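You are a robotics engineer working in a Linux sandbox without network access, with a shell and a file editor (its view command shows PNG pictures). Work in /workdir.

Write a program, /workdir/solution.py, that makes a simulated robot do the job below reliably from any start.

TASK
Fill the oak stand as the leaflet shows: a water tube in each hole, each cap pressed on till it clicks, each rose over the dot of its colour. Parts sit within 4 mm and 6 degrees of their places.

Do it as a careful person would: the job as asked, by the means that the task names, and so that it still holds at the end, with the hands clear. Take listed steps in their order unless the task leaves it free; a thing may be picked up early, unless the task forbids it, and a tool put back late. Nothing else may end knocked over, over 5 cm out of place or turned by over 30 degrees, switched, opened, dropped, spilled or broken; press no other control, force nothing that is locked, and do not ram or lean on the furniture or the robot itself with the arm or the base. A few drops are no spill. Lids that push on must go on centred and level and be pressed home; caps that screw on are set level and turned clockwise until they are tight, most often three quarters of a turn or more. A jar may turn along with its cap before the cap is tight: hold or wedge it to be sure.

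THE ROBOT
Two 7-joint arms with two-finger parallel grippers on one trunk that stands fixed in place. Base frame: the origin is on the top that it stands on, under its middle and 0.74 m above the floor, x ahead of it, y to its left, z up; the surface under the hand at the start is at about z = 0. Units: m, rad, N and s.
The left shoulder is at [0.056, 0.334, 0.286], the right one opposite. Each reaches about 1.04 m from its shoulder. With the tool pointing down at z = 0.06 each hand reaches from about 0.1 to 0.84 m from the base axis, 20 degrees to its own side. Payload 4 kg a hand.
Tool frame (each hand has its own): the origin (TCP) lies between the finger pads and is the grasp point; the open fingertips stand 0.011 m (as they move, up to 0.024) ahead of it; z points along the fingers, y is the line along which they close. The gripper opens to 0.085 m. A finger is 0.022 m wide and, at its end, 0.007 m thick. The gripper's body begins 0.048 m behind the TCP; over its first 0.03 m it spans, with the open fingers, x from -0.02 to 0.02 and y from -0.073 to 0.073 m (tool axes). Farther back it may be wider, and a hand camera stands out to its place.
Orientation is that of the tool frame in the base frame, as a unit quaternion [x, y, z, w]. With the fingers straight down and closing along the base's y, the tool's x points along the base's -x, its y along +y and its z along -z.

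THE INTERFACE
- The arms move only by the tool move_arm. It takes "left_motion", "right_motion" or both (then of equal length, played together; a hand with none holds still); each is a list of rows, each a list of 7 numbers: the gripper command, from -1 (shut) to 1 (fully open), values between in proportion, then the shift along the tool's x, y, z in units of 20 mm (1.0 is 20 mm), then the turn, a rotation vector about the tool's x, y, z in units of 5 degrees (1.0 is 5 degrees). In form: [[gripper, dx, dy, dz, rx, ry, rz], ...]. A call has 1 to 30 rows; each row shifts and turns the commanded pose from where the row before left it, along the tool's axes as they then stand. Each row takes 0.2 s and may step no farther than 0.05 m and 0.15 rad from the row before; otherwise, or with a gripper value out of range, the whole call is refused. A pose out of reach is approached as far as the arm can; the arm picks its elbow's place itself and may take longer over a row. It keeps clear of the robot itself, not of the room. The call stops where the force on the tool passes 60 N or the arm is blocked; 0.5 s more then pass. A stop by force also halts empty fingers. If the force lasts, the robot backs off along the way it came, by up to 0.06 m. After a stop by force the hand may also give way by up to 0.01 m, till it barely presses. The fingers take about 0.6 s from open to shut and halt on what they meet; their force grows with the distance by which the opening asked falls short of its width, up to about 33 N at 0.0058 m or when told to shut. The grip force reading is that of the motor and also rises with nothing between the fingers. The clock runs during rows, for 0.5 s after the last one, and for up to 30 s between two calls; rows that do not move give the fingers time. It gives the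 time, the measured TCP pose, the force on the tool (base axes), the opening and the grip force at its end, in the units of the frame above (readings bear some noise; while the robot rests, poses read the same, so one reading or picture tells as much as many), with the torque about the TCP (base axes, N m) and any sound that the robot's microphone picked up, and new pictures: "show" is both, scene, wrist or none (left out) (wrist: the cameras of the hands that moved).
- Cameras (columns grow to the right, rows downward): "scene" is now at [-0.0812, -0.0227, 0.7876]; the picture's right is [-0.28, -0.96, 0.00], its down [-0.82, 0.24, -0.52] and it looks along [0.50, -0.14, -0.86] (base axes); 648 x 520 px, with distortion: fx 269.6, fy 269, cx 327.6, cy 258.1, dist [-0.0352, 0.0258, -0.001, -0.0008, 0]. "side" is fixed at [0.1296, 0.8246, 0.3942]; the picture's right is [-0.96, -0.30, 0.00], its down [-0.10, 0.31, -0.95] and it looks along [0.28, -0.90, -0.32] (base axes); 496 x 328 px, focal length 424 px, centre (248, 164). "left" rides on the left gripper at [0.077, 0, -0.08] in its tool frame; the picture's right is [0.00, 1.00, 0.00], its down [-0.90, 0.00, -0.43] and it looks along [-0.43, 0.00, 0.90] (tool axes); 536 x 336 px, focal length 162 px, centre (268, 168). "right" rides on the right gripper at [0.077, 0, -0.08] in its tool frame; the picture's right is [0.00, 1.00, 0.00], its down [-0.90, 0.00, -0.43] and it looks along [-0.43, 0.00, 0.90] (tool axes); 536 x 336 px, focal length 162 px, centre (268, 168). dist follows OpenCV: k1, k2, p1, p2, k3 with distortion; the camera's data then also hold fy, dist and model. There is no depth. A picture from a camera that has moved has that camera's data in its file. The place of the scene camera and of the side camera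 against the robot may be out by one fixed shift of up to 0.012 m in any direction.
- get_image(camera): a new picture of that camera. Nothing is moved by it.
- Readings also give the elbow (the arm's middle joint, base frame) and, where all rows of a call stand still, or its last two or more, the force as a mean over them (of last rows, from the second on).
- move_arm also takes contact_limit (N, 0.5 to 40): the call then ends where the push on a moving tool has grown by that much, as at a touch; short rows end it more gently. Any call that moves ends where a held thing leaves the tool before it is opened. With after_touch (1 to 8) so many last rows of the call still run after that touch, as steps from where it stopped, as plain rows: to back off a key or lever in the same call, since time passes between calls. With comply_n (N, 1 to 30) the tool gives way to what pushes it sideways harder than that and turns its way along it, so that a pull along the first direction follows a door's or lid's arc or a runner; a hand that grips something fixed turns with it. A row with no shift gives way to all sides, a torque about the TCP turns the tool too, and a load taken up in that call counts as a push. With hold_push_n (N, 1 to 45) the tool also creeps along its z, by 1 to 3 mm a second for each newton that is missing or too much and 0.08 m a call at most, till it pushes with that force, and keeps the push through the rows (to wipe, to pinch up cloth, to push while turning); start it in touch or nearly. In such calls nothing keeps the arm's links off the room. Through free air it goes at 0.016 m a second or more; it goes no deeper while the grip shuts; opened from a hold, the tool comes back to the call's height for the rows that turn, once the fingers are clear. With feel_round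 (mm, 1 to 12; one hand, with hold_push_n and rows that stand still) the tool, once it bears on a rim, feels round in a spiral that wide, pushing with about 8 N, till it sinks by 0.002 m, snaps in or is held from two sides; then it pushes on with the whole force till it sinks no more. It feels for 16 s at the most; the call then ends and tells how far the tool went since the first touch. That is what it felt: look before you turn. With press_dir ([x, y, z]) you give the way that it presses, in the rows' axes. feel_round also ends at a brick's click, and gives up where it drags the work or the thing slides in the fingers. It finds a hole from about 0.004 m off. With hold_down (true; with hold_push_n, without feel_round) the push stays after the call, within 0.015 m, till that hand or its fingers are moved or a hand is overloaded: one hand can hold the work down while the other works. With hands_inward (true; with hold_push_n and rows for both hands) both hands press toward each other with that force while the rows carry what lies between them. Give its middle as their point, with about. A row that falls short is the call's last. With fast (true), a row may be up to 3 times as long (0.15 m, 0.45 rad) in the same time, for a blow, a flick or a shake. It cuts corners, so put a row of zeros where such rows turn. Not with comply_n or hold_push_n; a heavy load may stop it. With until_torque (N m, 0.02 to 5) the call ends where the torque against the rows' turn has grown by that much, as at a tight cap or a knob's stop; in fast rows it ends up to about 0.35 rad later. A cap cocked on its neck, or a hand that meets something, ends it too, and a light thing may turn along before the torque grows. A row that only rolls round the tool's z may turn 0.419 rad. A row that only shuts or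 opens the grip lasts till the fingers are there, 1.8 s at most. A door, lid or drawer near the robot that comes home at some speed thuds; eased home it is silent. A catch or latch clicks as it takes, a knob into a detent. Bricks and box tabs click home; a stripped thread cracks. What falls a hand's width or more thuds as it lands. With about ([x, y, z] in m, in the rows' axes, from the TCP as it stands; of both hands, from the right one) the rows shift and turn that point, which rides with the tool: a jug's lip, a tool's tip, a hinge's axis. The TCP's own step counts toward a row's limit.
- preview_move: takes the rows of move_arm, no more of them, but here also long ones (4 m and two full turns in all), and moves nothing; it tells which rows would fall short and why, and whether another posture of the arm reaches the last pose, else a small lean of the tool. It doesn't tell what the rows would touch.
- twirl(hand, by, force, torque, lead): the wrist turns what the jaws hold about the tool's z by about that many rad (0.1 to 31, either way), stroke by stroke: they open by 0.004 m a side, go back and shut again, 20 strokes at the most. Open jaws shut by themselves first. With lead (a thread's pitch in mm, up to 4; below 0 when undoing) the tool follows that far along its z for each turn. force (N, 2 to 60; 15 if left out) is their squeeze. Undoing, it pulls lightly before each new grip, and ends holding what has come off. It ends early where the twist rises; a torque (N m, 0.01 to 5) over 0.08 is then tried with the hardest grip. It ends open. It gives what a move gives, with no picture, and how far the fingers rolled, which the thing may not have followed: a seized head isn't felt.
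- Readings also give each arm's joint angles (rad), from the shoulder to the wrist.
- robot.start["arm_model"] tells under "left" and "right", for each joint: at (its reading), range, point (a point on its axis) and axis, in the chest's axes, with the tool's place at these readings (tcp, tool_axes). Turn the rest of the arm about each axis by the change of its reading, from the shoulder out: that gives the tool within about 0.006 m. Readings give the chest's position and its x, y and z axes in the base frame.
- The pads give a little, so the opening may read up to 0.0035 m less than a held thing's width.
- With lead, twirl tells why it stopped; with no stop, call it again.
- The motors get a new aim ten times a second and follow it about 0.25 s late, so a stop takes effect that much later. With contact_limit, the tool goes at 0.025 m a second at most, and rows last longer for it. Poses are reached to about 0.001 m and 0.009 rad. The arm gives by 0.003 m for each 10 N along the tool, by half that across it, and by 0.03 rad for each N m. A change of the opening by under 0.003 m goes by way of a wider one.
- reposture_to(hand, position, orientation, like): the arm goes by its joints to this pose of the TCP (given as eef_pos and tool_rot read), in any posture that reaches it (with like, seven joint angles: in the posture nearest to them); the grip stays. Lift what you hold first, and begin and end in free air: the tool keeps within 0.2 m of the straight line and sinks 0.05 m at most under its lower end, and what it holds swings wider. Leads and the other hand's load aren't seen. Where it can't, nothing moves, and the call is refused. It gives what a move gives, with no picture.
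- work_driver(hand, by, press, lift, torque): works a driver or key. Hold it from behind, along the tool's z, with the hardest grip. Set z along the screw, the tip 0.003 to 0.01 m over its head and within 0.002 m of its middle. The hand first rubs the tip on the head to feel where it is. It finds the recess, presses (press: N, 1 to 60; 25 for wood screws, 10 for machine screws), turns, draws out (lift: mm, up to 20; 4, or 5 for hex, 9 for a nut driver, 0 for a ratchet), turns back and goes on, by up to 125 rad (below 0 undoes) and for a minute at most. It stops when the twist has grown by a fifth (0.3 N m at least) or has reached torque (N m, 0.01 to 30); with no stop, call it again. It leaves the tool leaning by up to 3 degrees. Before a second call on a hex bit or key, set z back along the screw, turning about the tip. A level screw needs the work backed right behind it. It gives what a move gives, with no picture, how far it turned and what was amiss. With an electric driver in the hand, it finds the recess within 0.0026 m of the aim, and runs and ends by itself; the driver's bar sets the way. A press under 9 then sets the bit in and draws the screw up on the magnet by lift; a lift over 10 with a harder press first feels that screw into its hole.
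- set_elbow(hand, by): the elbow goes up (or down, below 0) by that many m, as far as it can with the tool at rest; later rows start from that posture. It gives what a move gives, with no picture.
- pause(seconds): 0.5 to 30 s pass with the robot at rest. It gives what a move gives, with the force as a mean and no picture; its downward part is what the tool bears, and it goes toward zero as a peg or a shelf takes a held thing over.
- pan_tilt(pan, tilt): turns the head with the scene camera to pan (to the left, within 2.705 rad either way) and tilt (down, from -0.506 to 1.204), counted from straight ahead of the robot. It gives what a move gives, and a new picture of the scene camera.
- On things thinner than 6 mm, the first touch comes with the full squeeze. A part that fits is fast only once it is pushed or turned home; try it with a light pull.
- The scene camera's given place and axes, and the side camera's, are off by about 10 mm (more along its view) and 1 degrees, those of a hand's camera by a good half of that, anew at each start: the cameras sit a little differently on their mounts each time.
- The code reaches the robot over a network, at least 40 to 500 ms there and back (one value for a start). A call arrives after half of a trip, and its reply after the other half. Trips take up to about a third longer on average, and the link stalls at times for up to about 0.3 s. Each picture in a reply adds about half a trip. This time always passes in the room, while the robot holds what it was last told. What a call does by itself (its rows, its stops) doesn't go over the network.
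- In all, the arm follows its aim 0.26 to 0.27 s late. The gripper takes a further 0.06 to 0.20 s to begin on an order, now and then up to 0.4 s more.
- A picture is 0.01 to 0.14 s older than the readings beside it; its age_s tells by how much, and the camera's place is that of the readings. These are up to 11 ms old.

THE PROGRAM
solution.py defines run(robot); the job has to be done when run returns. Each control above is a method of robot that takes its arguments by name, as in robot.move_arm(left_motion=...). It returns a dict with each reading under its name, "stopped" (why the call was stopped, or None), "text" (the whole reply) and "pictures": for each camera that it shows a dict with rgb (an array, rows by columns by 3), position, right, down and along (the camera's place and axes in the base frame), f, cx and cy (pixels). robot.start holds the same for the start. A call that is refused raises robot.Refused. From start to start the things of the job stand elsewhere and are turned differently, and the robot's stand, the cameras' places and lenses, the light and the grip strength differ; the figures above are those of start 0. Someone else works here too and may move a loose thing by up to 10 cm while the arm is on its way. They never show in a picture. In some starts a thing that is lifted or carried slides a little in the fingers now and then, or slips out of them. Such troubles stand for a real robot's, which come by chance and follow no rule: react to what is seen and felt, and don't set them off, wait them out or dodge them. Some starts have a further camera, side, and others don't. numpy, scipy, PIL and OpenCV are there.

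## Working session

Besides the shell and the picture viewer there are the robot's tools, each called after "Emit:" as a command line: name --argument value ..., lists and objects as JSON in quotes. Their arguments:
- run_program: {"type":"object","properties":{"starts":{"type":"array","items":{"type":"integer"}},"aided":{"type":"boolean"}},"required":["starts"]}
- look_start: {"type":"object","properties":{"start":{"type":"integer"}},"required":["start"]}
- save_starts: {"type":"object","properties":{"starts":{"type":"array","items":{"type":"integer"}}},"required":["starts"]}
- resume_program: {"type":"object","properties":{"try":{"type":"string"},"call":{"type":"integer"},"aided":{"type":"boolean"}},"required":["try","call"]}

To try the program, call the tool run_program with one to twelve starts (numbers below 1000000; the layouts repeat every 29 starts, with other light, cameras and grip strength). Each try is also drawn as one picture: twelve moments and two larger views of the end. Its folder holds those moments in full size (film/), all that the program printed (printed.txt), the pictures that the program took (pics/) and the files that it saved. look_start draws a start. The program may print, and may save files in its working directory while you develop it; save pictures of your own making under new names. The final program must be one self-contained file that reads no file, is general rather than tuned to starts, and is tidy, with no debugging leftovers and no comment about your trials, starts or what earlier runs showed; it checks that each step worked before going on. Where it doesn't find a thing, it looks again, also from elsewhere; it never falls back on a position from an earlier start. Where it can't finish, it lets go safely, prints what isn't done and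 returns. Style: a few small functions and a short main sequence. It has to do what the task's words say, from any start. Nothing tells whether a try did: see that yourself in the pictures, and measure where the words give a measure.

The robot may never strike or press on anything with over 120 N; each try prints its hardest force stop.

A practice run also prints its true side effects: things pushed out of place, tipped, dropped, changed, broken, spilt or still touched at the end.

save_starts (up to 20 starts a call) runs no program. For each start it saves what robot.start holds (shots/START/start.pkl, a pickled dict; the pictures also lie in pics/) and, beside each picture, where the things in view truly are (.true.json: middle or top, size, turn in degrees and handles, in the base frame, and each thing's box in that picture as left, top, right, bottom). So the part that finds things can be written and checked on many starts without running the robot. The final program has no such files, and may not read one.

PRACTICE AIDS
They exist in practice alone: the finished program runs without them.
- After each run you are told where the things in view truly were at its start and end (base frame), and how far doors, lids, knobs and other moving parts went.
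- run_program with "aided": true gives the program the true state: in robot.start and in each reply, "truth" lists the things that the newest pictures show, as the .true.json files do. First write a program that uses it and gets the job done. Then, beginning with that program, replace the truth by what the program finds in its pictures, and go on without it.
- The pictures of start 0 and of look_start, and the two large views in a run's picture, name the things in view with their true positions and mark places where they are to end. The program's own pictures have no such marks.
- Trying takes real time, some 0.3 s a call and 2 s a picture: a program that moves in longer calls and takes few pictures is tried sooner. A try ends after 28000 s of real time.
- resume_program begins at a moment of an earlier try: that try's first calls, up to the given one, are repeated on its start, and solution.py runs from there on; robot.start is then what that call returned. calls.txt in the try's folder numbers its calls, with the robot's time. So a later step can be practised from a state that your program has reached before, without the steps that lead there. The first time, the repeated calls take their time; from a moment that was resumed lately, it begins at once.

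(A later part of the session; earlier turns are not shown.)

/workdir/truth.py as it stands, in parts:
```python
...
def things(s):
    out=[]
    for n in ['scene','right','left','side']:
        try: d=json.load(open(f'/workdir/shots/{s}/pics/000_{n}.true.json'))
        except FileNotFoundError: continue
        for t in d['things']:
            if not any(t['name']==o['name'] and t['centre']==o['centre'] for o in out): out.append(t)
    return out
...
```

View /workdir/v/a.png

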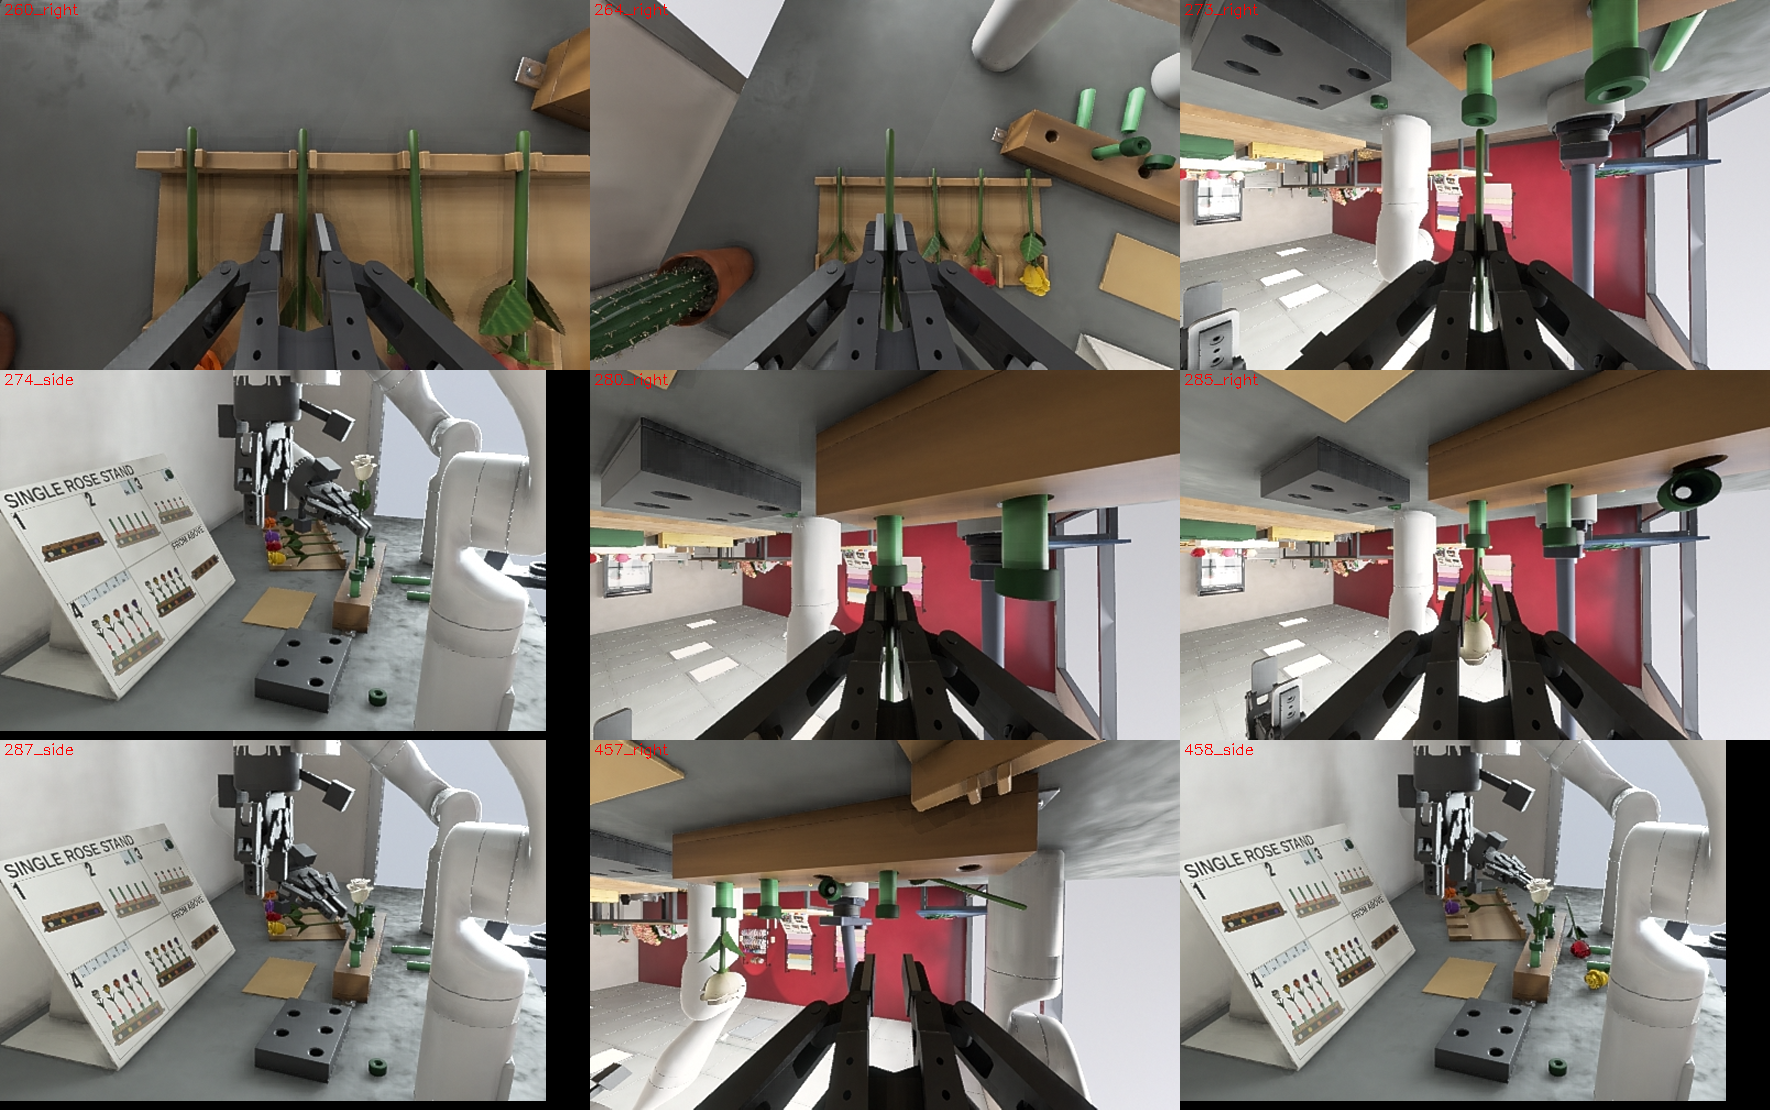

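```bash
cd /workdir; ls; wc -l *.py; cat core.py fit.py
```

```text
base.py
body.py
core.py
dev.py
e1.py
e2.py
e3.py
e4.py
e5.py
e6.py
e7.py
e8.py
exp.py
fit.py
glog.py
load.py
mont.py
pics
runs
shots
solution.py
start0
tile.py
truth.py
up.py
v
   34 base.py
   44 body.py
  112 core.py
   26 dev.py
   15 e1.py
    5 e2.py
   37 e3.py
   22 e4.py
   43 e5.py
   30 e6.py
   10 e7.py
   17 e8.py
   11 exp.py
   63 fit.py
   14 glog.py
   11 load.py
   12 mont.py
  193 solution.py
   13 tile.py
   14 truth.py
    6 up.py
  732 total
import cv2
import numpy as np
from scipy import ndimage
from scipy.optimize import least_squares, linear_sum_assignment
from scipy.spatial.transform import Rotation

X, Y, Z = np.eye(3)
STAND = np.array([0.06, 0.36, 0.052]); PITCH=0.072

def unit(v): return v / np.linalg.norm(v, axis=-1, keepdims=True)
def pose(position=(0, 0, 0), turn=(0, 0, 0)):
    T = np.eye(4); T[:3, :3], T[:3, 3] = Rotation.from_rotvec(turn).as_matrix(), position
    return T
def frame(position, x, y, z):
    T = np.eye(4); T[:3] = np.column_stack([x, y, z, position]); return T
def turn_of(T): return Rotation.from_matrix(T[:3, :3]).as_rotvec()
def put(T, points): return np.asarray(points) @ T[:3, :3].T + T[:3, 3]
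inv=np.linalg.inv
def hand_pose(position, yaw=0., tilt=0.):
    return pose(position, Z*np.radians(yaw)) @ pose(turn=Y*np.radians(180+tilt))

EYE = frame([0.077, 0, -0.08], Y, unit(np.array([-0.9025, 0, -0.4307])), unit(np.array([-0.4307, 0, 0.9025])))
class View:
    def __init__(self, picture, mount=None, hand=None):
        self.given = frame(picture['position'], picture['right'], picture['down'], picture['along'])
        self.given[:3,:3]=Rotation.from_matrix(self.given[:3,:3]).as_matrix()
        if hand is not None: self.given = hand @ EYE
        self.hand = hand
        self.mount = np.zeros(6) if mount is None else mount
        self.f, self.centre = picture['f'], np.array([picture['cx'], picture['cy']]) - 0.5
        rgb = picture['rgb'].astype(np.float32)
        flat = rgb[::4, ::4].reshape(-1, 3)
        grey = flat[(flat.min(1) > 50) & (flat.max(1) < 220) & (np.ptp(flat, axis=1) < 0.22 * flat.max(1))]
        tint = np.median(grey / grey.mean(1, keepdims=True), axis=0)
        self.rgb = rgb / tint
        r, g, b = self.rgb.transpose(2, 0, 1)
        self.light, self.green, self.wood = (r + g + b) / 3, g - (r + b) / 2, r - b
    @property
    def pose(self): return self.given @ pose(self.mount[:3], self.mount[3:])
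    def project(self, points):
        p = put(inv(self.pose), points)
        return p[..., :2] / np.maximum(p[..., 2:], 1e-4) * self.f + self.centre
    def sample(self, channel, uv, order=1):
        return ndimage.map_coordinates(channel, np.moveaxis(uv[..., ::-1], -1, 0), order=order, cval=np.nan)

def ground(z, step, x=(-0.05, 0.75), y=(-0.65, 0.65)):
    gx, gy = np.meshgrid(np.arange(*x, step), np.arange(*y, step), indexing='ij')
    return np.dstack([gx, gy, np.full_like(gx, z)])

def spot_stand(view):
    step=0.002
    grid = ground(STAND[2], step)
    uv = view.project(grid)
    light = np.log(view.sample(view.light, uv) + 10)
    wood = view.sample(view.wood/(view.light+10), uv)
    r = np.hypot(*np.mgrid[-12:13, -12:13]) * step
    disc, ring = r < 0.007, (r > 0.014) & (r < 0.022)
    blur=lambda im,k: cv2.filter2D(np.nan_to_num(im), -1, k / k.sum())
    hole = np.clip(blur(light, ring) - blur(light, disc), 0, 0.8) * (blur((wood > 0.1).astype(float), ring) > 0.9)
    hole = cv2.dilate(hole, np.ones((3, 3)))+0.3*hole
    best = (0,)
    for yaw in np.radians(np.arange(-45, 46, 1)):
        total = sum(np.roll(hole, np.rint(k * PITCH / step * np.array([-np.sin(yaw), np.cos(yaw)])).astype(int), (0, 1)) for k in range(-2, 3))
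        i = np.unravel_index(total.argmax(), total.shape)
        if total[i] > best[0]: best = (total[i], grid[i][0], grid[i][1], yaw)
    return best

def sweep(A, B, rolls=0):
    """Poses from A to B"""
    swing = Rotation.align_vectors([B[:3, 2]], [A[:3, 2]])[0].as_rotvec()
    roll = turn_of(inv(pose(turn=swing) @ A) @ B)[2] + 2 * np.pi * rolls
    return swing, roll

def between(A, B, step=0.03, turn=0.13, rolls=0):
    swing, roll = sweep(A, B, rolls)
    n = int(np.ceil(max(np.linalg.norm(B[:3, 3] - A[:3, 3]) / step, np.hypot(np.linalg.norm(swing), roll) / turn, 1)))
    out = []
    for s in np.arange(1, n + 1) / n:
        T = pose(turn=swing * s) @ A @ pose(turn=Z * roll * s)
        T[:3, 3] = A[:3, 3] + (B[:3, 3] - A[:3, 3]) * s
        out.append(T)
    return out

class Arm:
    def __init__(self, robot, side):
        self.robot, self.side, self.reply, self.grip = robot, side, robot.start, 1.
        self.aim = self.pose
        self.mount = np.zeros(6)
    def read(self, name): return np.array(self.reply[f'{self.side}_{name}'])
    @property
    def pose(self): return pose(self.read('eef_pos'), Rotation.from_quat(self.read('tool_rot')).as_rotvec())
    def rows(self, path):
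        steps = [inv(A) @ B for A, B in zip([self.aim] + path, path)]
        return [[self.grip, *(S[:3, 3] / 0.02).tolist(), *(np.degrees(turn_of(S)) / 5).tolist()] for S in steps]
    def preview(self, path):
        return self.robot.preview_move(**{self.side + '_motion': self.rows(path)})['text']
    def follow(self, path, show='none', **options):
        for i in range(0, len(path), 30):
            part = path[i:i + 30]
            self.reply = self.robot.move_arm(**{self.side + '_motion': self.rows(part)}, show=show if i+30>=len(path) else 'none', **options)
            short = self.reply['stopped'] or 'out of reach' in self.reply['text']
            self.aim = self.pose if short else part[-1]
            if short: break
        return self.reply
    def go(self, T, step=0.03, rolls=0, **options): return self.follow(between(self.aim, T, step, rolls=rolls), **options)
    def width(self, w, n=2):
        self.grip = float(np.clip(w / 0.0425 - 1, -1, 1)); self.follow([self.aim] * n)
    def look(self):
        self.follow([self.aim], show='wrist')
        return View(self.reply['pictures'][self.side], self.mount, self.pose)
    def err(self):
        return np.round((self.pose[:3,3]-self.aim[:3,3])*1000,1), np.round(np.degrees(turn_of(self.pose@inv(self.aim))),2)
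from core import *
from itertools import product
def box(size): return np.array(list(product((-.5,.5),repeat=3)))*size
def outline(view, points, spacing):
    """Points along the projected outline of a convex body: 3D points, pixels and outward normals."""
    uv = view.project(points)
    order = cv2.convexHull(uv.astype(np.float32), returnPoints=False)[:, 0]
    order = np.append(order, order[0])
    side = np.diff(uv[order], axis=0)
    run = np.append(0, np.cumsum(np.linalg.norm(side, axis=1)))
    at = np.linspace(0, run[-1], int(np.clip(run[-1] / spacing, 24, 600)), endpoint=False) + 1e-3
    k = np.searchsorted(run, at) - 1
    share = ((at - run[k]) / (run[k + 1] - run[k]))[:, None]
    mix = np.zeros((len(at), len(points)))
    mix[np.arange(len(at)), order[k]] = 1 - share[:, 0]; mix[np.arange(len(at)), order[k+1]] = share[:, 0]
    return mix, unit(side[k][:, ::-1] * [1, -1])
def edges(view, channel, uv, normal, reach, least):
    """Where the channel falls most steeply along each normal."""
    t = np.arange(-reach - 1.5, reach + 1.51, 0.25)
    along = normal[:, ::-1] * [1, -1]
    profile = np.mean([view.sample(channel, (uv + s * along)[:, None] + t[:, None] * normal[:, None]) for s in (-1, 0, 1)], axis=0)
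    fall = np.nan_to_num(profile[:, :-8] - profile[:, 8:]); t=t[4:-4]
    k = (fall * (1 - 0.3 * (t / reach) ** 2))[:, 2:-2].argmax(1) + 2
    peak = fall[np.arange(len(k)), k]
    weight = np.clip(fall - 0.5 * peak[:, None], 0, None) * (abs(t - t[k][:, None]) <= 2) + 1e-9
    shift = weight @ t / weight.sum(1)
    good = (peak > least) & (abs(shift) < reach) & np.isfinite(profile).all(1)
    return uv + shift[:, None] * normal, good
def lathe(profile, n=32):
    a = np.arange(n) * 2 * np.pi / n
    return np.vstack([np.column_stack([r * np.cos(a), r * np.sin(a), np.full(n, z)]) for r, z in profile])
def toolpose(r,cam): return pose(r[cam+'_eef_pos'],Rotation.from_quat(r[cam+'_tool_rot']).as_rotvec())

def fit(shape, start, views, slack, channel='green', reaches=(8, 4, 2, 2), least=6, mount=None, keep=None):
    """Pose of a convex shape whose outline best follows the edges in the views."""
    slack = np.array(slack, float)
    if mount is not None:
        slack = np.append(slack, [0.007] * 3 + [0.012] * 3)
    first = np.append(np.zeros(6), [] if mount is None else mount)
    free = slack > 0
    def placed(x):
        change = first.copy(); change[free] = x
        if mount is not None: mount[:] = change[6:]
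        return start @ pose(change[:3], change[3:6])
    def misses(x):
        T = placed(x)
        return np.concatenate([((v.project(put(T, p)) - e) * n).sum(1) for v, p, n, e in seen] + [x / slack[free] * 0.5])
    x = first[free]
    for reach in reaches:
        T, seen, count = placed(x), [], 0
        for view in views:
            if put(inv(view.pose) @ T, shape)[:, 2].min() < 0.01: continue
            mix, normal = outline(view, put(T, shape), 1.5)
            points = mix @ shape
            uv = view.project(put(T, points))
            edge, good = edges(view, getattr(view, channel), uv, normal, reach, least)
            shown = np.isfinite(view.sample(view.light, uv)) & (True if keep is None else keep(points))
            good &= shown; count += shown.sum()
            seen.append((view, points[good], normal[good], edge[good]))
        x = least_squares(misses, x, loss='cauchy', f_scale=reach / 5, x_scale=slack[free], max_nfev=12).x
    r=misses(x)[:-free.sum()]
    fit.last=(seen,r)
    return placed(x), np.sum(abs(r) < 1) / max(count, 30)
```

```bash
cd /workdir; cat exp.py body.py dev.py load.py truth.py e6.py glog.py tile.py
```

```text
def setup(robot):
    global a,b,out,say,rep,truth
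    a=Arm(robot,'left'); b=Arm(robot,'right'); out=open('out.txt','w')
    def say(*t): print(*t,file=out,flush=True)
    def rep(tag,a=a):
        r=a.reply; extra=[l[:90] for l in r['text'].split('\n') if not l.startswith(('left_','right_','chest','head','time','pictures','left joints','right joints','stopped in'))]
        say(tag,np.round(a.pose[:3,3]*1000,1),'F',a.read('force'),'op',a.read('opening'),a.read('grip_force'),bool(r['stopped']),extra,len(robot.log))
    def truth(name,near,cam='scene'):
        t=robot.get_image(camera=cam)['truth']; t=min((x for x in t if name in x['name']),key=lambda x:np.linalg.norm(np.array(x['centre'][:2])-near[:2]),default=None); say('  truth',t and (t['centre'],t['tilt'],t['yaw'],t['foot_top_z']))
TIPS=np.array([(266.6,-228.0,32.7),(293.0,-296.6,33.1),(320.1,-366.0,32.2),(346.8,-435.3,31.5),(374.1,-504.4,31.4)])/1000
DIRS=unit(np.array([(0.90,0.43,-0.07),(0.93,0.35,-0.08),(0.91,0.40,-0.05),(0.93,0.37,-0.06),(0.92,0.38,-0.06)]))
def run(robot):
    setup(robot)
    def st(h): return f"{h.read('opening')*1000:.1f}/{h.read('grip_force'):.1f}"
    def pinch(lo,hi):
        res=[]
        for i in range(30):
            b.width(0.0085,1); b.width(0.0053,2); res.append(st(b))
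            if lo<b.read('grip_force')<hi: break
        say('pinch',*res)
    def fine(T):
        b.go(T,0.01)
        for i in range(4):
            b.follow([b.aim])
            e=(inv(T)@b.pose)[:3,3]
            if abs(e[1])<0.0004: break
            b.go(b.aim@pose(-Y*e[1]))
    a.go(hand_pose([0.3,0.3,0.25]))
    for k,y,need,az in ((3,0.064,(2.5,6),-30),(0,-0.008,(0.9,1.8),-30),(1,-0.152,(1.7,2.8),-15)):
        tip,d=TIPS[k],DIRS[k]
        side=unit(np.cross(Z,d)); R=frame(tip,np.cross(side,d),side,d)
        yaw=np.degrees(np.arctan2(d[1],d[0]))
        g=tip+d*0.075
        b.width(0.02)
        H=lambda p: hand_pose(p,yaw,30)@pose(-Z*0.006)
        b.go(H(g+Z*0.12)); b.go(H(g+Z*0.03),0.02); fine(H(g)); rep('down',b); b.look()
        pinch(*need)
        hold=inv(b.pose)@R
        b.go(H(g+Z*0.16),0.015); b.look(); rep('up',b); truth('rose',g,'right')
        def G(z,az): 
            T=pose([0.2143,y,z],Z*np.radians(az+180))@inv(hold)
            return T
        rolls=[r for r in (0,1,-1) if 0<sweep(b.aim,G(0.14,az),r)[1]<6.2][0]
        start=b.aim
        b.go(G(0.14,az),rolls=rolls); rep('over',b); say(b.read('joint angles')); b.look(); truth('rose',np.array([0.215,y]),'right')
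        fine(G(0.102,az)); b.look(); rep('near',b); robot.get_image(camera='side')
        for z in (0.09,0.08,0.06,0.036):
            b.go(G(z,az),0.004,contact_limit=2.5); rep(f'in {z}',b)
            if b.reply['stopped']: break
        b.follow([b.aim]*3); say(b.reply.get('right_mean force')); b.look(); truth('rose',np.array([0.215,y]),'right')
        b.width(0.02,3); truth('rose',np.array([0.215,y]),'right')
        b.go(b.aim@pose(-Z*0.06),0.015); b.look(); truth('rose',np.array([0.215,y]),'right'); robot.get_image(camera='side')
        b.go(pose(Z*0.08)@b.aim)
        rolls=[r for r in (0,1,-1) if -6.2<sweep(b.aim,start,r)[1]<0][0]
        b.go(start,rolls=rolls)


class Logged:
    def __init__(self, robot):
        self.robot, self.start, self.Refused, self.log = robot, robot.start, robot.Refused, []
        self.keep('start', {}, robot.start)
    def keep(self, name, args, reply):
        r = dict(reply)
        r['pictures'] = {c: {k: v for k, v in p.items() if k != 'rgb'} for c, p in reply.get('pictures', {}).items()}
        self.log.append((name, args, r))
    def __getattr__(self, name):
        def call(**args):
            reply = getattr(self.robot, name)(**args)
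            self.keep(name, args, reply)
            return reply
        return call

_run = run
def run(robot):
    import pickle
    global LOG
    LOG = logged = Logged(robot)
    try:
        _run(logged)
    finally:
        pickle.dump(logged.log, open('log.pkl', 'wb'))
import pickle,cv2,numpy as np,os,glob
def load(run):
    L=pickle.load(open(f'/workdir/runs/{run}/log.pkl','rb'))
    for cam in ('left','right','scene','side'):
        files=sorted(glob.glob(f'/workdir/runs/{run}/pics/*_{cam}.png'),key=lambda f:int(os.path.basename(f).split('_')[0]))
        ps=[r['pictures'][cam] for n,a,r in L if cam in r['pictures']]
        if len(ps)!=len(files): print('mismatch',cam,len(ps),len(files))
        for p,f in zip(ps,files): p['file']=f
    return L
def pic(L,i,cam):
    p=dict(L[i][2]['pictures'][cam]); p['rgb']=cv2.imread(p['file'])[...,::-1].copy(); return p
import json,pickle,numpy as np
def things(s):
    out=[]
    for n in ['scene','right','left','side']:
        try: d=json.load(open(f'/workdir/shots/{s}/pics/000_{n}.true.json'))
        except FileNotFoundError: continue
        for t in d['things']:
            if not any(t['name']==o['name'] and t['centre']==o['centre'] for o in out): out.append(t)
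    return out
if __name__=='__main__':
  for s in range(29):
    T=things(s)
    print(s,'caps',[tuple(t['centre'][:3]) for t in T if 'cap' in t['name']])
    print('   tubes',np.round(np.mean([t['centre'] for t in T if 'tube' in t['name']],0),3),[t['yaw'] for t in T if 'tube' in t['name']][0],'rest',[(t['centre'],t['yaw']) for t in T if 'rest' in t['name']], set(t['name'] for t in T)-{'water tube','single rose','pierced cap','stem rest'})
from fit import *
from load import *
from truth import things
np.set_printoptions(precision=2,suppress=True,linewidth=170)
STAND[2]=0.052
def calib(L,cam,top=True,Hfree=0):
    _,cx,cy,yaw=spot_stand(View(pic(L,0,'scene')))
    mount=np.zeros(6)
    V=[View(pic(L,i,cam),mount,toolpose(r,cam)) for i,(n,a,r) in enumerate(L) if cam in r['pictures'] and n=='move_arm']
    b=max(b for b in (spot_stand(v) for v in V) if np.hypot(b[1]-cx,b[2]-cy)<0.036)
    T,sc=fit(box(STAND)-Z*STAND[2]/2,pose([b[1],b[2],STAND[2]],Z*b[3]),V,[.02,.02,Hfree,0,0,.1],'wood',(12,8,5,3,2,2),12,mount,(lambda p:p[:,2]>-1e-4) if top else None)
    return V,T,sc,mount
if __name__=='__main__':
  for run in ['005_start0','005_start8','005_start6','005_start20']:
    L=load(run);s=int(run.split('start')[1])
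    for cam in ('left','right'):
      for top,Hf in((True,0.01),(True,0),(False,0)):
        V,T,sc,m=calib(L,cam,top,Hf)
        E={'cap':[],'tube':[]}
        if not Hf:
         for t in things(s):
            c=np.array(t['centre'])
            if 'cap' in t['name']:
                c[2]=0.0065
                P,q=fit(lathe([(0.012,-.0065),(0.012,.0055),(0.011,0.0065)]),pose(c),V,[.01,.01,.01,0,0,0],reaches=(4,2,2),least=4)
                if q>0.4: E['cap'].append([*(P[:3,3]-c)*1000,np.median(fit.last[1])])
            if 'tube' in t['name'] and cam=='left':
                P,q=fit(lathe([(0.0085,-.015),(0.0085,.04)]),pose(c),V,[.01,.01,.01,0,0,0],reaches=(4,2,2),keep=lambda p:p[:,2]>-0.01)
                E['tube'].append([*(P[:3,3]-c)*1000,np.median(fit.last[1])])
        print(run[4:],cam[0],top,m[:3]*1000,np.degrees(m[3:]),T[:3,3]*1000,round(sc,2),*[(k,len(e),np.mean(e,0)) for k,e in E.items() if e])
import pickle,sys
def show(run,lo,hi,side='right'):
    L=pickle.load(open(f'/workdir/runs/{run}/log.pkl','rb'))
    line=[];last=None
    for i in range(lo,min(hi,len(L))):
        n,a,r=L[i]
        if side+'_motion' not in a or 'time' not in r or 'time' not in L[i-1][2]: continue
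        w=(a[side+'_motion'][-1][0]+1)*42.5
        dt=r['time']-L[i-1][2]['time']
        if abs(w-(last or 0))<1e-6: continue
        last=w
        line.append(f"{w:.1f}:{r[side+'_opening']*1000:.1f}/{r[side+'_grip_force']:.1f}[{dt:.1f}]")
    for k in range(0,len(line),16): print(' '.join(line[k:k+16]))
if __name__=='__main__': show(sys.argv[1],int(sys.argv[2]),int(sys.argv[3]))
import sys,cv2,numpy as np
out=sys.argv[1]; s=float(sys.argv[2]); cols=int(sys.argv[3]); ims=[]
for p in sys.argv[4:]:
    crop=None
    if '@' in p: p,c=p.split('@'); crop=list(map(int,c.split(',')))
    im=cv2.imread(p)
    if crop: im=im[crop[1]:crop[3],crop[0]:crop[2]]
    im=cv2.resize(im,None,fx=s,fy=s,interpolation=cv2.INTER_CUBIC if s>=1 else cv2.INTER_AREA)
    cv2.putText(im,p.split('/')[-1][:-4],(3,14),0,0.5,(0,0,255),1); ims.append(im)
H=max(i.shape[0] for i in ims);W=max(i.shape[1] for i in ims)
ims=[cv2.copyMakeBorder(i,0,H-i.shape[0],0,W-i.shape[1],0) for i in ims]
while len(ims)%cols: ims.append(ims[0]*0)
cv2.imwrite(out,np.vstack([np.hstack(ims[i:i+cols]) for i in range(0,len(ims),cols)]))
```

View /workdir/start0/pics/000_scene.png

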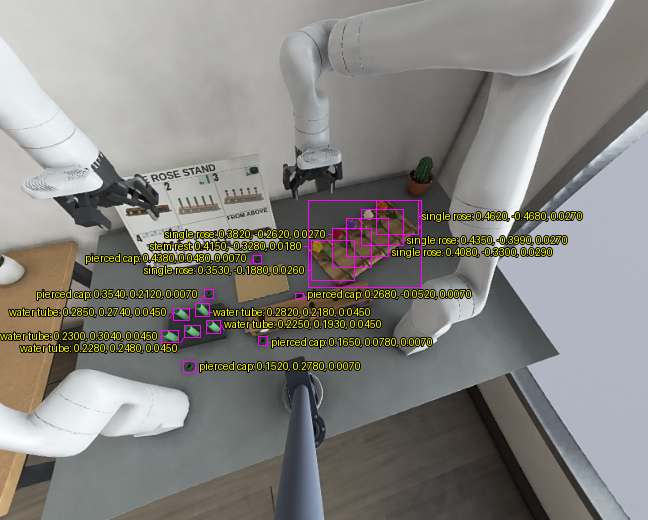

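```bash
cd /workdir; python truth.py | cut -c1-330; python - <<'E'
from truth import things
import json
for t in things(0): print({k:v for k,v in t.items() if k!='box'})
E
```

```text
0 caps [(0.165, 0.078, 0.007), (0.438, 0.048, 0.007), (0.354, 0.212, 0.007), (0.152, 0.278, 0.007), (0.268, -0.052, 0.007)]
   tubes [0.25  0.247 0.045] -92.0 rest [([0.415, -0.328, 0.018], -69.0)] set()
1 caps [(0.142, 0.331, 0.007), (0.404, 0.211, 0.01), (0.384, 0.309, 0.007), (0.401, 0.078, 0.01), (0.353, 0.032, 0.007)]
   tubes [0.286 0.337 0.045] -84.0 rest [] {'leaflet'}
2 caps [(0.576, -0.171, 0.007), (0.479, 0.256, 0.007), (0.394, -0.024, 0.007), (0.479, 0.149, 0.007), (0.311, 0.161, 0.007)]
   tubes [0.228 0.322 0.045] -123.0 rest [] {'leaflet'}
3 caps [(0.218, 0.352, 0.007), (0.225, 0.403, 0.007), (0.46, 0.391, 0.007), (0.417, 0.254, 0.007), (0.219, 0.104, 0.007)]
   tubes [0.317 0.3   0.045] -86.0 rest [] {'leaflet'}
4 caps [(0.403, -0.063, 0.007), (0.137, -0.054, 0.007), (0.345, -0.085, 0.007), (0.302, 0.056, 0.01), (0.357, 0.303, 0.007)]
   tubes [0.208 0.235 0.045] -85.0 rest [] {'leaflet'}
5 caps [(0.35, 0.375, 0.007), (0.49, 0.179, 0.009), (0.477, 0.006, 0.007), (0.454, 0.071, 0.011), (0.402, 0.29, 0.007)]
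   tubes [0.219 0.304 0.045] -74.0 rest [([0.435, -0.264, 0.018], -109.0)] set()
6 caps [(0.128, 0.078, 0.007), (0.097, 0.183, 0.007), (0.419, 0.034, 0.007), (0.388, 0.174, 0.007), (0.323, 0.324, 0.007)]
   tubes [0.287 0.197 0.045] -85.0 rest [] {'leaflet'}
7 caps [(0.467, -0.09, 0.007), (0.316, -0.023, 0.007), (0.421, -0.113, 0.007), (0.392, 0.142, 0.009), (0.398, 0.244, 0.007)]
   tubes [0.225 0.251 0.045] -57.0 rest [] {'cork mat'}
8 caps [(0.012, 0.138, 0.007), (0.324, 0.245, 0.007), (0.284, 0.186, 0.007), (0.063, 0.401, 0.007), (0.317, 0.299, 0.007)]
   tubes [0.192 0.271 0.045] -96.0 rest [] {'leaflet'}
9 caps [(0.341, 0.215, 0.007), (0.116, -0.022, 0.007), (0.211, 0.025, 0.007), (0.072, 0.167, 0.007), (0.337, -0.143, 0.007)]
   tubes [0.247 0.234 0.045] -94.0 rest [] {'leaflet'}
10 caps [(0.433, 0.185, 0.007), (0.438, 0.096, 0.007), (0.544, -0.306, 0.007), (0.367, -0.118, 0.007), (0.205, 0.079, 0.008)]
   tubes [0.288 0.214 0.045] -124.0 rest [] {'leaflet'}
11 caps [(0.474, 0.081, 0.007), (0.192, 0.227, 0.007), (0.187, 0.01, 0.007), (0.47, 0.127, 0.007), (0.436, -0.059, 0.009)]
   tubes [0.334 0.22  0.045] -91.0 rest [] {'leaflet'}
12 caps [(0.388, 0.156, 0.007), (0.432, -0.086, 0.009), (0.414, 0.048, 0.011), (0.361, -0.136, 0.007), (0.336, 0.112, 0.007)]
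   tubes [0.242 0.234 0.045] -76.0 rest [] {'leaflet'}
13 caps [(0.421, 0.029, 0.007), (0.216, -0.083, 0.007), (0.183, 0.149, 0.007), (0.398, 0.203, 0.011), (0.443, 0.215, 0.011)]
   tubes [0.383 0.334 0.045] -64.0 rest [] {'leaflet'}
14 caps [(0.428, -0.171, 0.007), (0.213, 0.083, 0.007), (0.648, -0.241, 0.007), (0.268, 0.115, 0.007), (0.334, -0.11, 0.007)]
   tubes [0.35  0.231 0.045] -71.0 rest [] {'leaflet'}
15 caps [(0.201, 0.353, 0.007), (0.485, 0.029, 0.007), (0.428, 0.254, 0.007), (0.339, 0.087, 0.011), (0.139, 0.325, 0.007)]
   tubes [0.359 0.372 0.045] -94.0 rest [] {'leaflet'}
16 caps [(0.17, -0.144, 0.007), (0.407, 0.162, 0.007), (0.514, -0.339, 0.007), (0.16, 0.173, 0.007), (0.344, -0.081, 0.011)]
   tubes [0.275 0.195 0.045] -91.0 rest [] {'leaflet'}
17 caps [(0.332, -0.186, 0.007), (0.334, 0.346, 0.007), (0.142, 0.072, 0.007), (0.56, -0.324, 0.007), (0.455, -0.167, 0.007)]
   tubes [0.217 0.255 0.045] -105.0 rest [] {'leaflet'}
18 caps [(0.424, -0.055, 0.009), (0.464, 0.09, 0.01), (0.466, 0.242, 0.007), (0.597, -0.242, 0.007), (0.09, 0.084, 0.007)]
   tubes [0.326 0.246 0.045] -72.0 rest [] {'leaflet'}
19 caps [(0.434, 0.431, 0.007), (0.161, 0.366, 0.007), (0.144, 0.22, 0.007), (0.535, -0.148, 0.007), (0.392, 0.213, 0.007)]
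   tubes [0.297 0.279 0.045] -84.0 rest [] {'leaflet'}
20 caps [(0.228, -0.134, 0.007), (0.367, -0.029, 0.007), (0.378, 0.075, 0.007), (0.384, 0.194, 0.007), (0.326, 0.05, 0.009)]
   tubes [0.227 0.189 0.045] -55.0 rest [] {'leaflet'}
21 caps [(0.326, 0.091, 0.007), (0.307, 0.219, 0.007), (0.422, -0.209, 0.007), (0.341, 0.16, 0.007), (0.133, 0.145, 0.007)]
   tubes [0.171 0.257 0.045] -90.0 rest [] {'leaflet'}
22 caps [(0.34, 0.281, 0.007), (0.093, -0.056, 0.007), (0.251, 0.173, 0.007), (0.309, -0.115, 0.007), (0.476, 0.097, 0.007)]
   tubes [0.354 0.124 0.045] -93.0 rest [] {'leaflet'}
23 caps [(0.182, 0.154, 0.007), (0.442, 0.155, 0.011), (0.438, 0.013, 0.011), (0.49, 0.113, 0.007), (0.198, -0.04, 0.007)]
   tubes [0.265 0.322 0.045] -88.0 rest [([0.433, -0.307, 0.018], -83.0)] set()
24 caps [(0.199, 0.253, 0.007), (0.206, 0.15, 0.007), (0.34, -0.001, 0.007), (0.462, 0.0, 0.007), (0.454, 0.253, 0.007)]
   tubes [0.342 0.349 0.04 ] -81.0 rest [] {'tube block'}
25 caps [(0.183, 0.181, 0.007), (0.343, 0.057, 0.007), (0.216, -0.167, 0.007), (0.392, -0.152, 0.011), (0.618, -0.214, 0.007)]
   tubes [0.389 0.222 0.045] -121.0 rest [] {'leaflet'}
26 caps [(0.135, 0.181, 0.007), (0.351, -0.075, 0.011), (0.105, -0.109, 0.007), (0.113, 0.013, 0.007), (0.316, -0.153, 0.007)]
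   tubes [0.256 0.164 0.045] -67.0 rest [] {'leaflet'}
27 caps [(0.436, -0.062, 0.007), (0.189, 0.266, 0.007), (0.482, 0.183, 0.007), (0.354, 0.0, 0.011), (0.439, 0.297, 0.007)]
   tubes [0.325 0.262 0.045] -93.0 rest [] {'leaflet'}
28 caps [(0.407, 0.101, 0.011), (0.492, 0.058, 0.007), (0.203, 0.023, 0.007), (0.403, -0.101, 0.007), (0.369, 0.269, 0.007)]
   tubes [0.236 0.252 0.045] -116.0 rest [] {'leaflet'}
{'name': 'water tube', 'centre': [0.23, 0.304, 0.045], 'size': [0.017, 0.017, 0.08], 'yaw': -92.0, 'tilt': 0, 'foot_top_z': [0.005, 0.085]}
{'name': 'single rose', 'centre': [0.435, -0.399, 0.027], 'size': [0.052, 0.035, 0.191], 'yaw': -69.0, 'tilt': 93, 'foot_top_z': [0.004, 0.051]}
{'name': 'water tube', 'centre': [0.228, 0.248, 0.045], 'size': [0.017, 0.017, 0.08], 'yaw': -92.0, 'tilt': 0, 'foot_top_z': [0.005, 0.085]}
{'name': 'single rose', 'centre': [0.353, -0.188, 0.026], 'size': [0.063, 0.036, 0.19], 'yaw': -62.0, 'tilt': 94, 'foot_top_z': [-0.013, 0.066]}
{'name': 'water tube', 'centre': [0.225, 0.193, 0.045], 'size': [0.017, 0.017, 0.08], 'yaw': -92.0, 'tilt': 0, 'foot_top_z': [0.005, 0.085]}
{'name': 'single rose', 'centre': [0.462, -0.468, 0.027], 'size': [0.051, 0.037, 0.191], 'yaw': -67.0, 'tilt': 94, 'foot_top_z': [-0.001, 0.055]}
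{'name': 'water tube', 'centre': [0.285, 0.274, 0.045], 'size': [0.017, 0.017, 0.08], 'yaw': -92.0, 'tilt': 0, 'foot_top_z': [0.005, 0.085]}
{'name': 'single rose', 'centre': [0.382, -0.262, 0.027], 'size': [0.048, 0.034, 0.191], 'yaw': -70.0, 'tilt': 94, 'foot_top_z': [0.0, 0.054]}
{'name': 'water tube', 'centre': [0.282, 0.218, 0.045], 'size': [0.017, 0.017, 0.08], 'yaw': -92.0, 'tilt': 0, 'foot_top_z': [0.005, 0.085]}
{'name': 'single rose', 'centre': [0.408, -0.33, 0.029], 'size': [0.057, 0.04, 0.191], 'yaw': -65.0, 'tilt': 93, 'foot_top_z': [-0.004, 0.063]}
{'name': 'pierced cap', 'centre': [0.165, 0.078, 0.007], 'size': [0.024, 0.024, 0.013], 'yaw': 11.0, 'tilt': 0, 'foot_top_z': [0.0, 0.013]}
{'name': 'pierced cap', 'centre': [0.438, 0.048, 0.007], 'size': [0.024, 0.024, 0.013], 'yaw': 144.0, 'tilt': 0, 'foot_top_z': [0.0, 0.013]}
{'name': 'pierced cap', 'centre': [0.354, 0.212, 0.007], 'size': [0.024, 0.024, 0.013], 'yaw': 131.0, 'tilt': 0, 'foot_top_z': [0.0, 0.013]}
{'name': 'pierced cap', 'centre': [0.152, 0.278, 0.007], 'size': [0.024, 0.024, 0.013], 'yaw': 107.0, 'tilt': 0, 'foot_top_z': [0.0, 0.013]}
{'name': 'pierced cap', 'centre': [0.268, -0.052, 0.007], 'size': [0.024, 0.024, 0.013], 'yaw': 12.0, 'tilt': 0, 'foot_top_z': [0.0, 0.013]}
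{'name': 'stem rest', 'centre': [0.415, -0.328, 0.018], 'size': [0.376, 0.175, 0.035], 'yaw': -69.0, 'tilt': 0, 'foot_top_z': [0.0, 0.035]}
```

```bash
cd /workdir; ls runs; ls runs/005_start8/pics runs/004_start0/pics; python tile.py v/a.png 1 3 $(ls runs/005_start8/pics/*_left.png | head -6) $(ls runs/005_start8/pics/*_right.png | head -6)
```

```text
003_start8
004_start0
005_start0
005_start20
005_start6
005_start8
006_start0
007_start0
008_start0
009_start0
010_start0
011_start0
012_start0
013_start101
013_start102
013_start103
013_start104
014_start0
015_start0
016_start0
017_start0
runs/004_start0/pics:
000_left.json
000_left.png
000_right.json
000_right.png
000_scene.json
000_scene.png
000_side.json
000_side.png
002_right.json
002_right.png
004_left.json
004_left.png
007_left.json
007_left.png
010_left.json
010_left.png
013_left.json
013_left.png
018_left.json
018_left.png
021_left.json
021_left.png
025_right.json
025_right.png
027_right.json
027_right.png

runs/005_start8/pics:
000_left.json
000_left.png
000_right.json
000_right.png
000_scene.json
000_scene.png
000_side.json
000_side.png
006_left.json
006_left.png
007_left.json
007_left.png
011_left.json
011_left.png
012_left.json
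012_left.png
015_left.json
015_left.png
016_left.json
016_left.png
020_left.json
020_left.png
021_left.json
021_left.png
024_left.json
024_left.png
025_left.json
025_left.png
029_left.json
029_left.png
030_left.json
030_left.png
034_left.json
034_left.png
035_left.json
035_left.png
040_right.json
040_right.png
041_right.json
041_right.png
045_right.json
045_right.png
046_right.json
046_right.png
049_right.json
049_right.png
050_right.json
050_right.png
054_right.json
054_right.png
055_right.json
055_right.png
058_right.json
058_right.png
059_right.json
059_right.png
063_right.json
063_right.png
064_right.json
064_right.png
068_right.json
068_right.png
069_right.json
069_right.png
```

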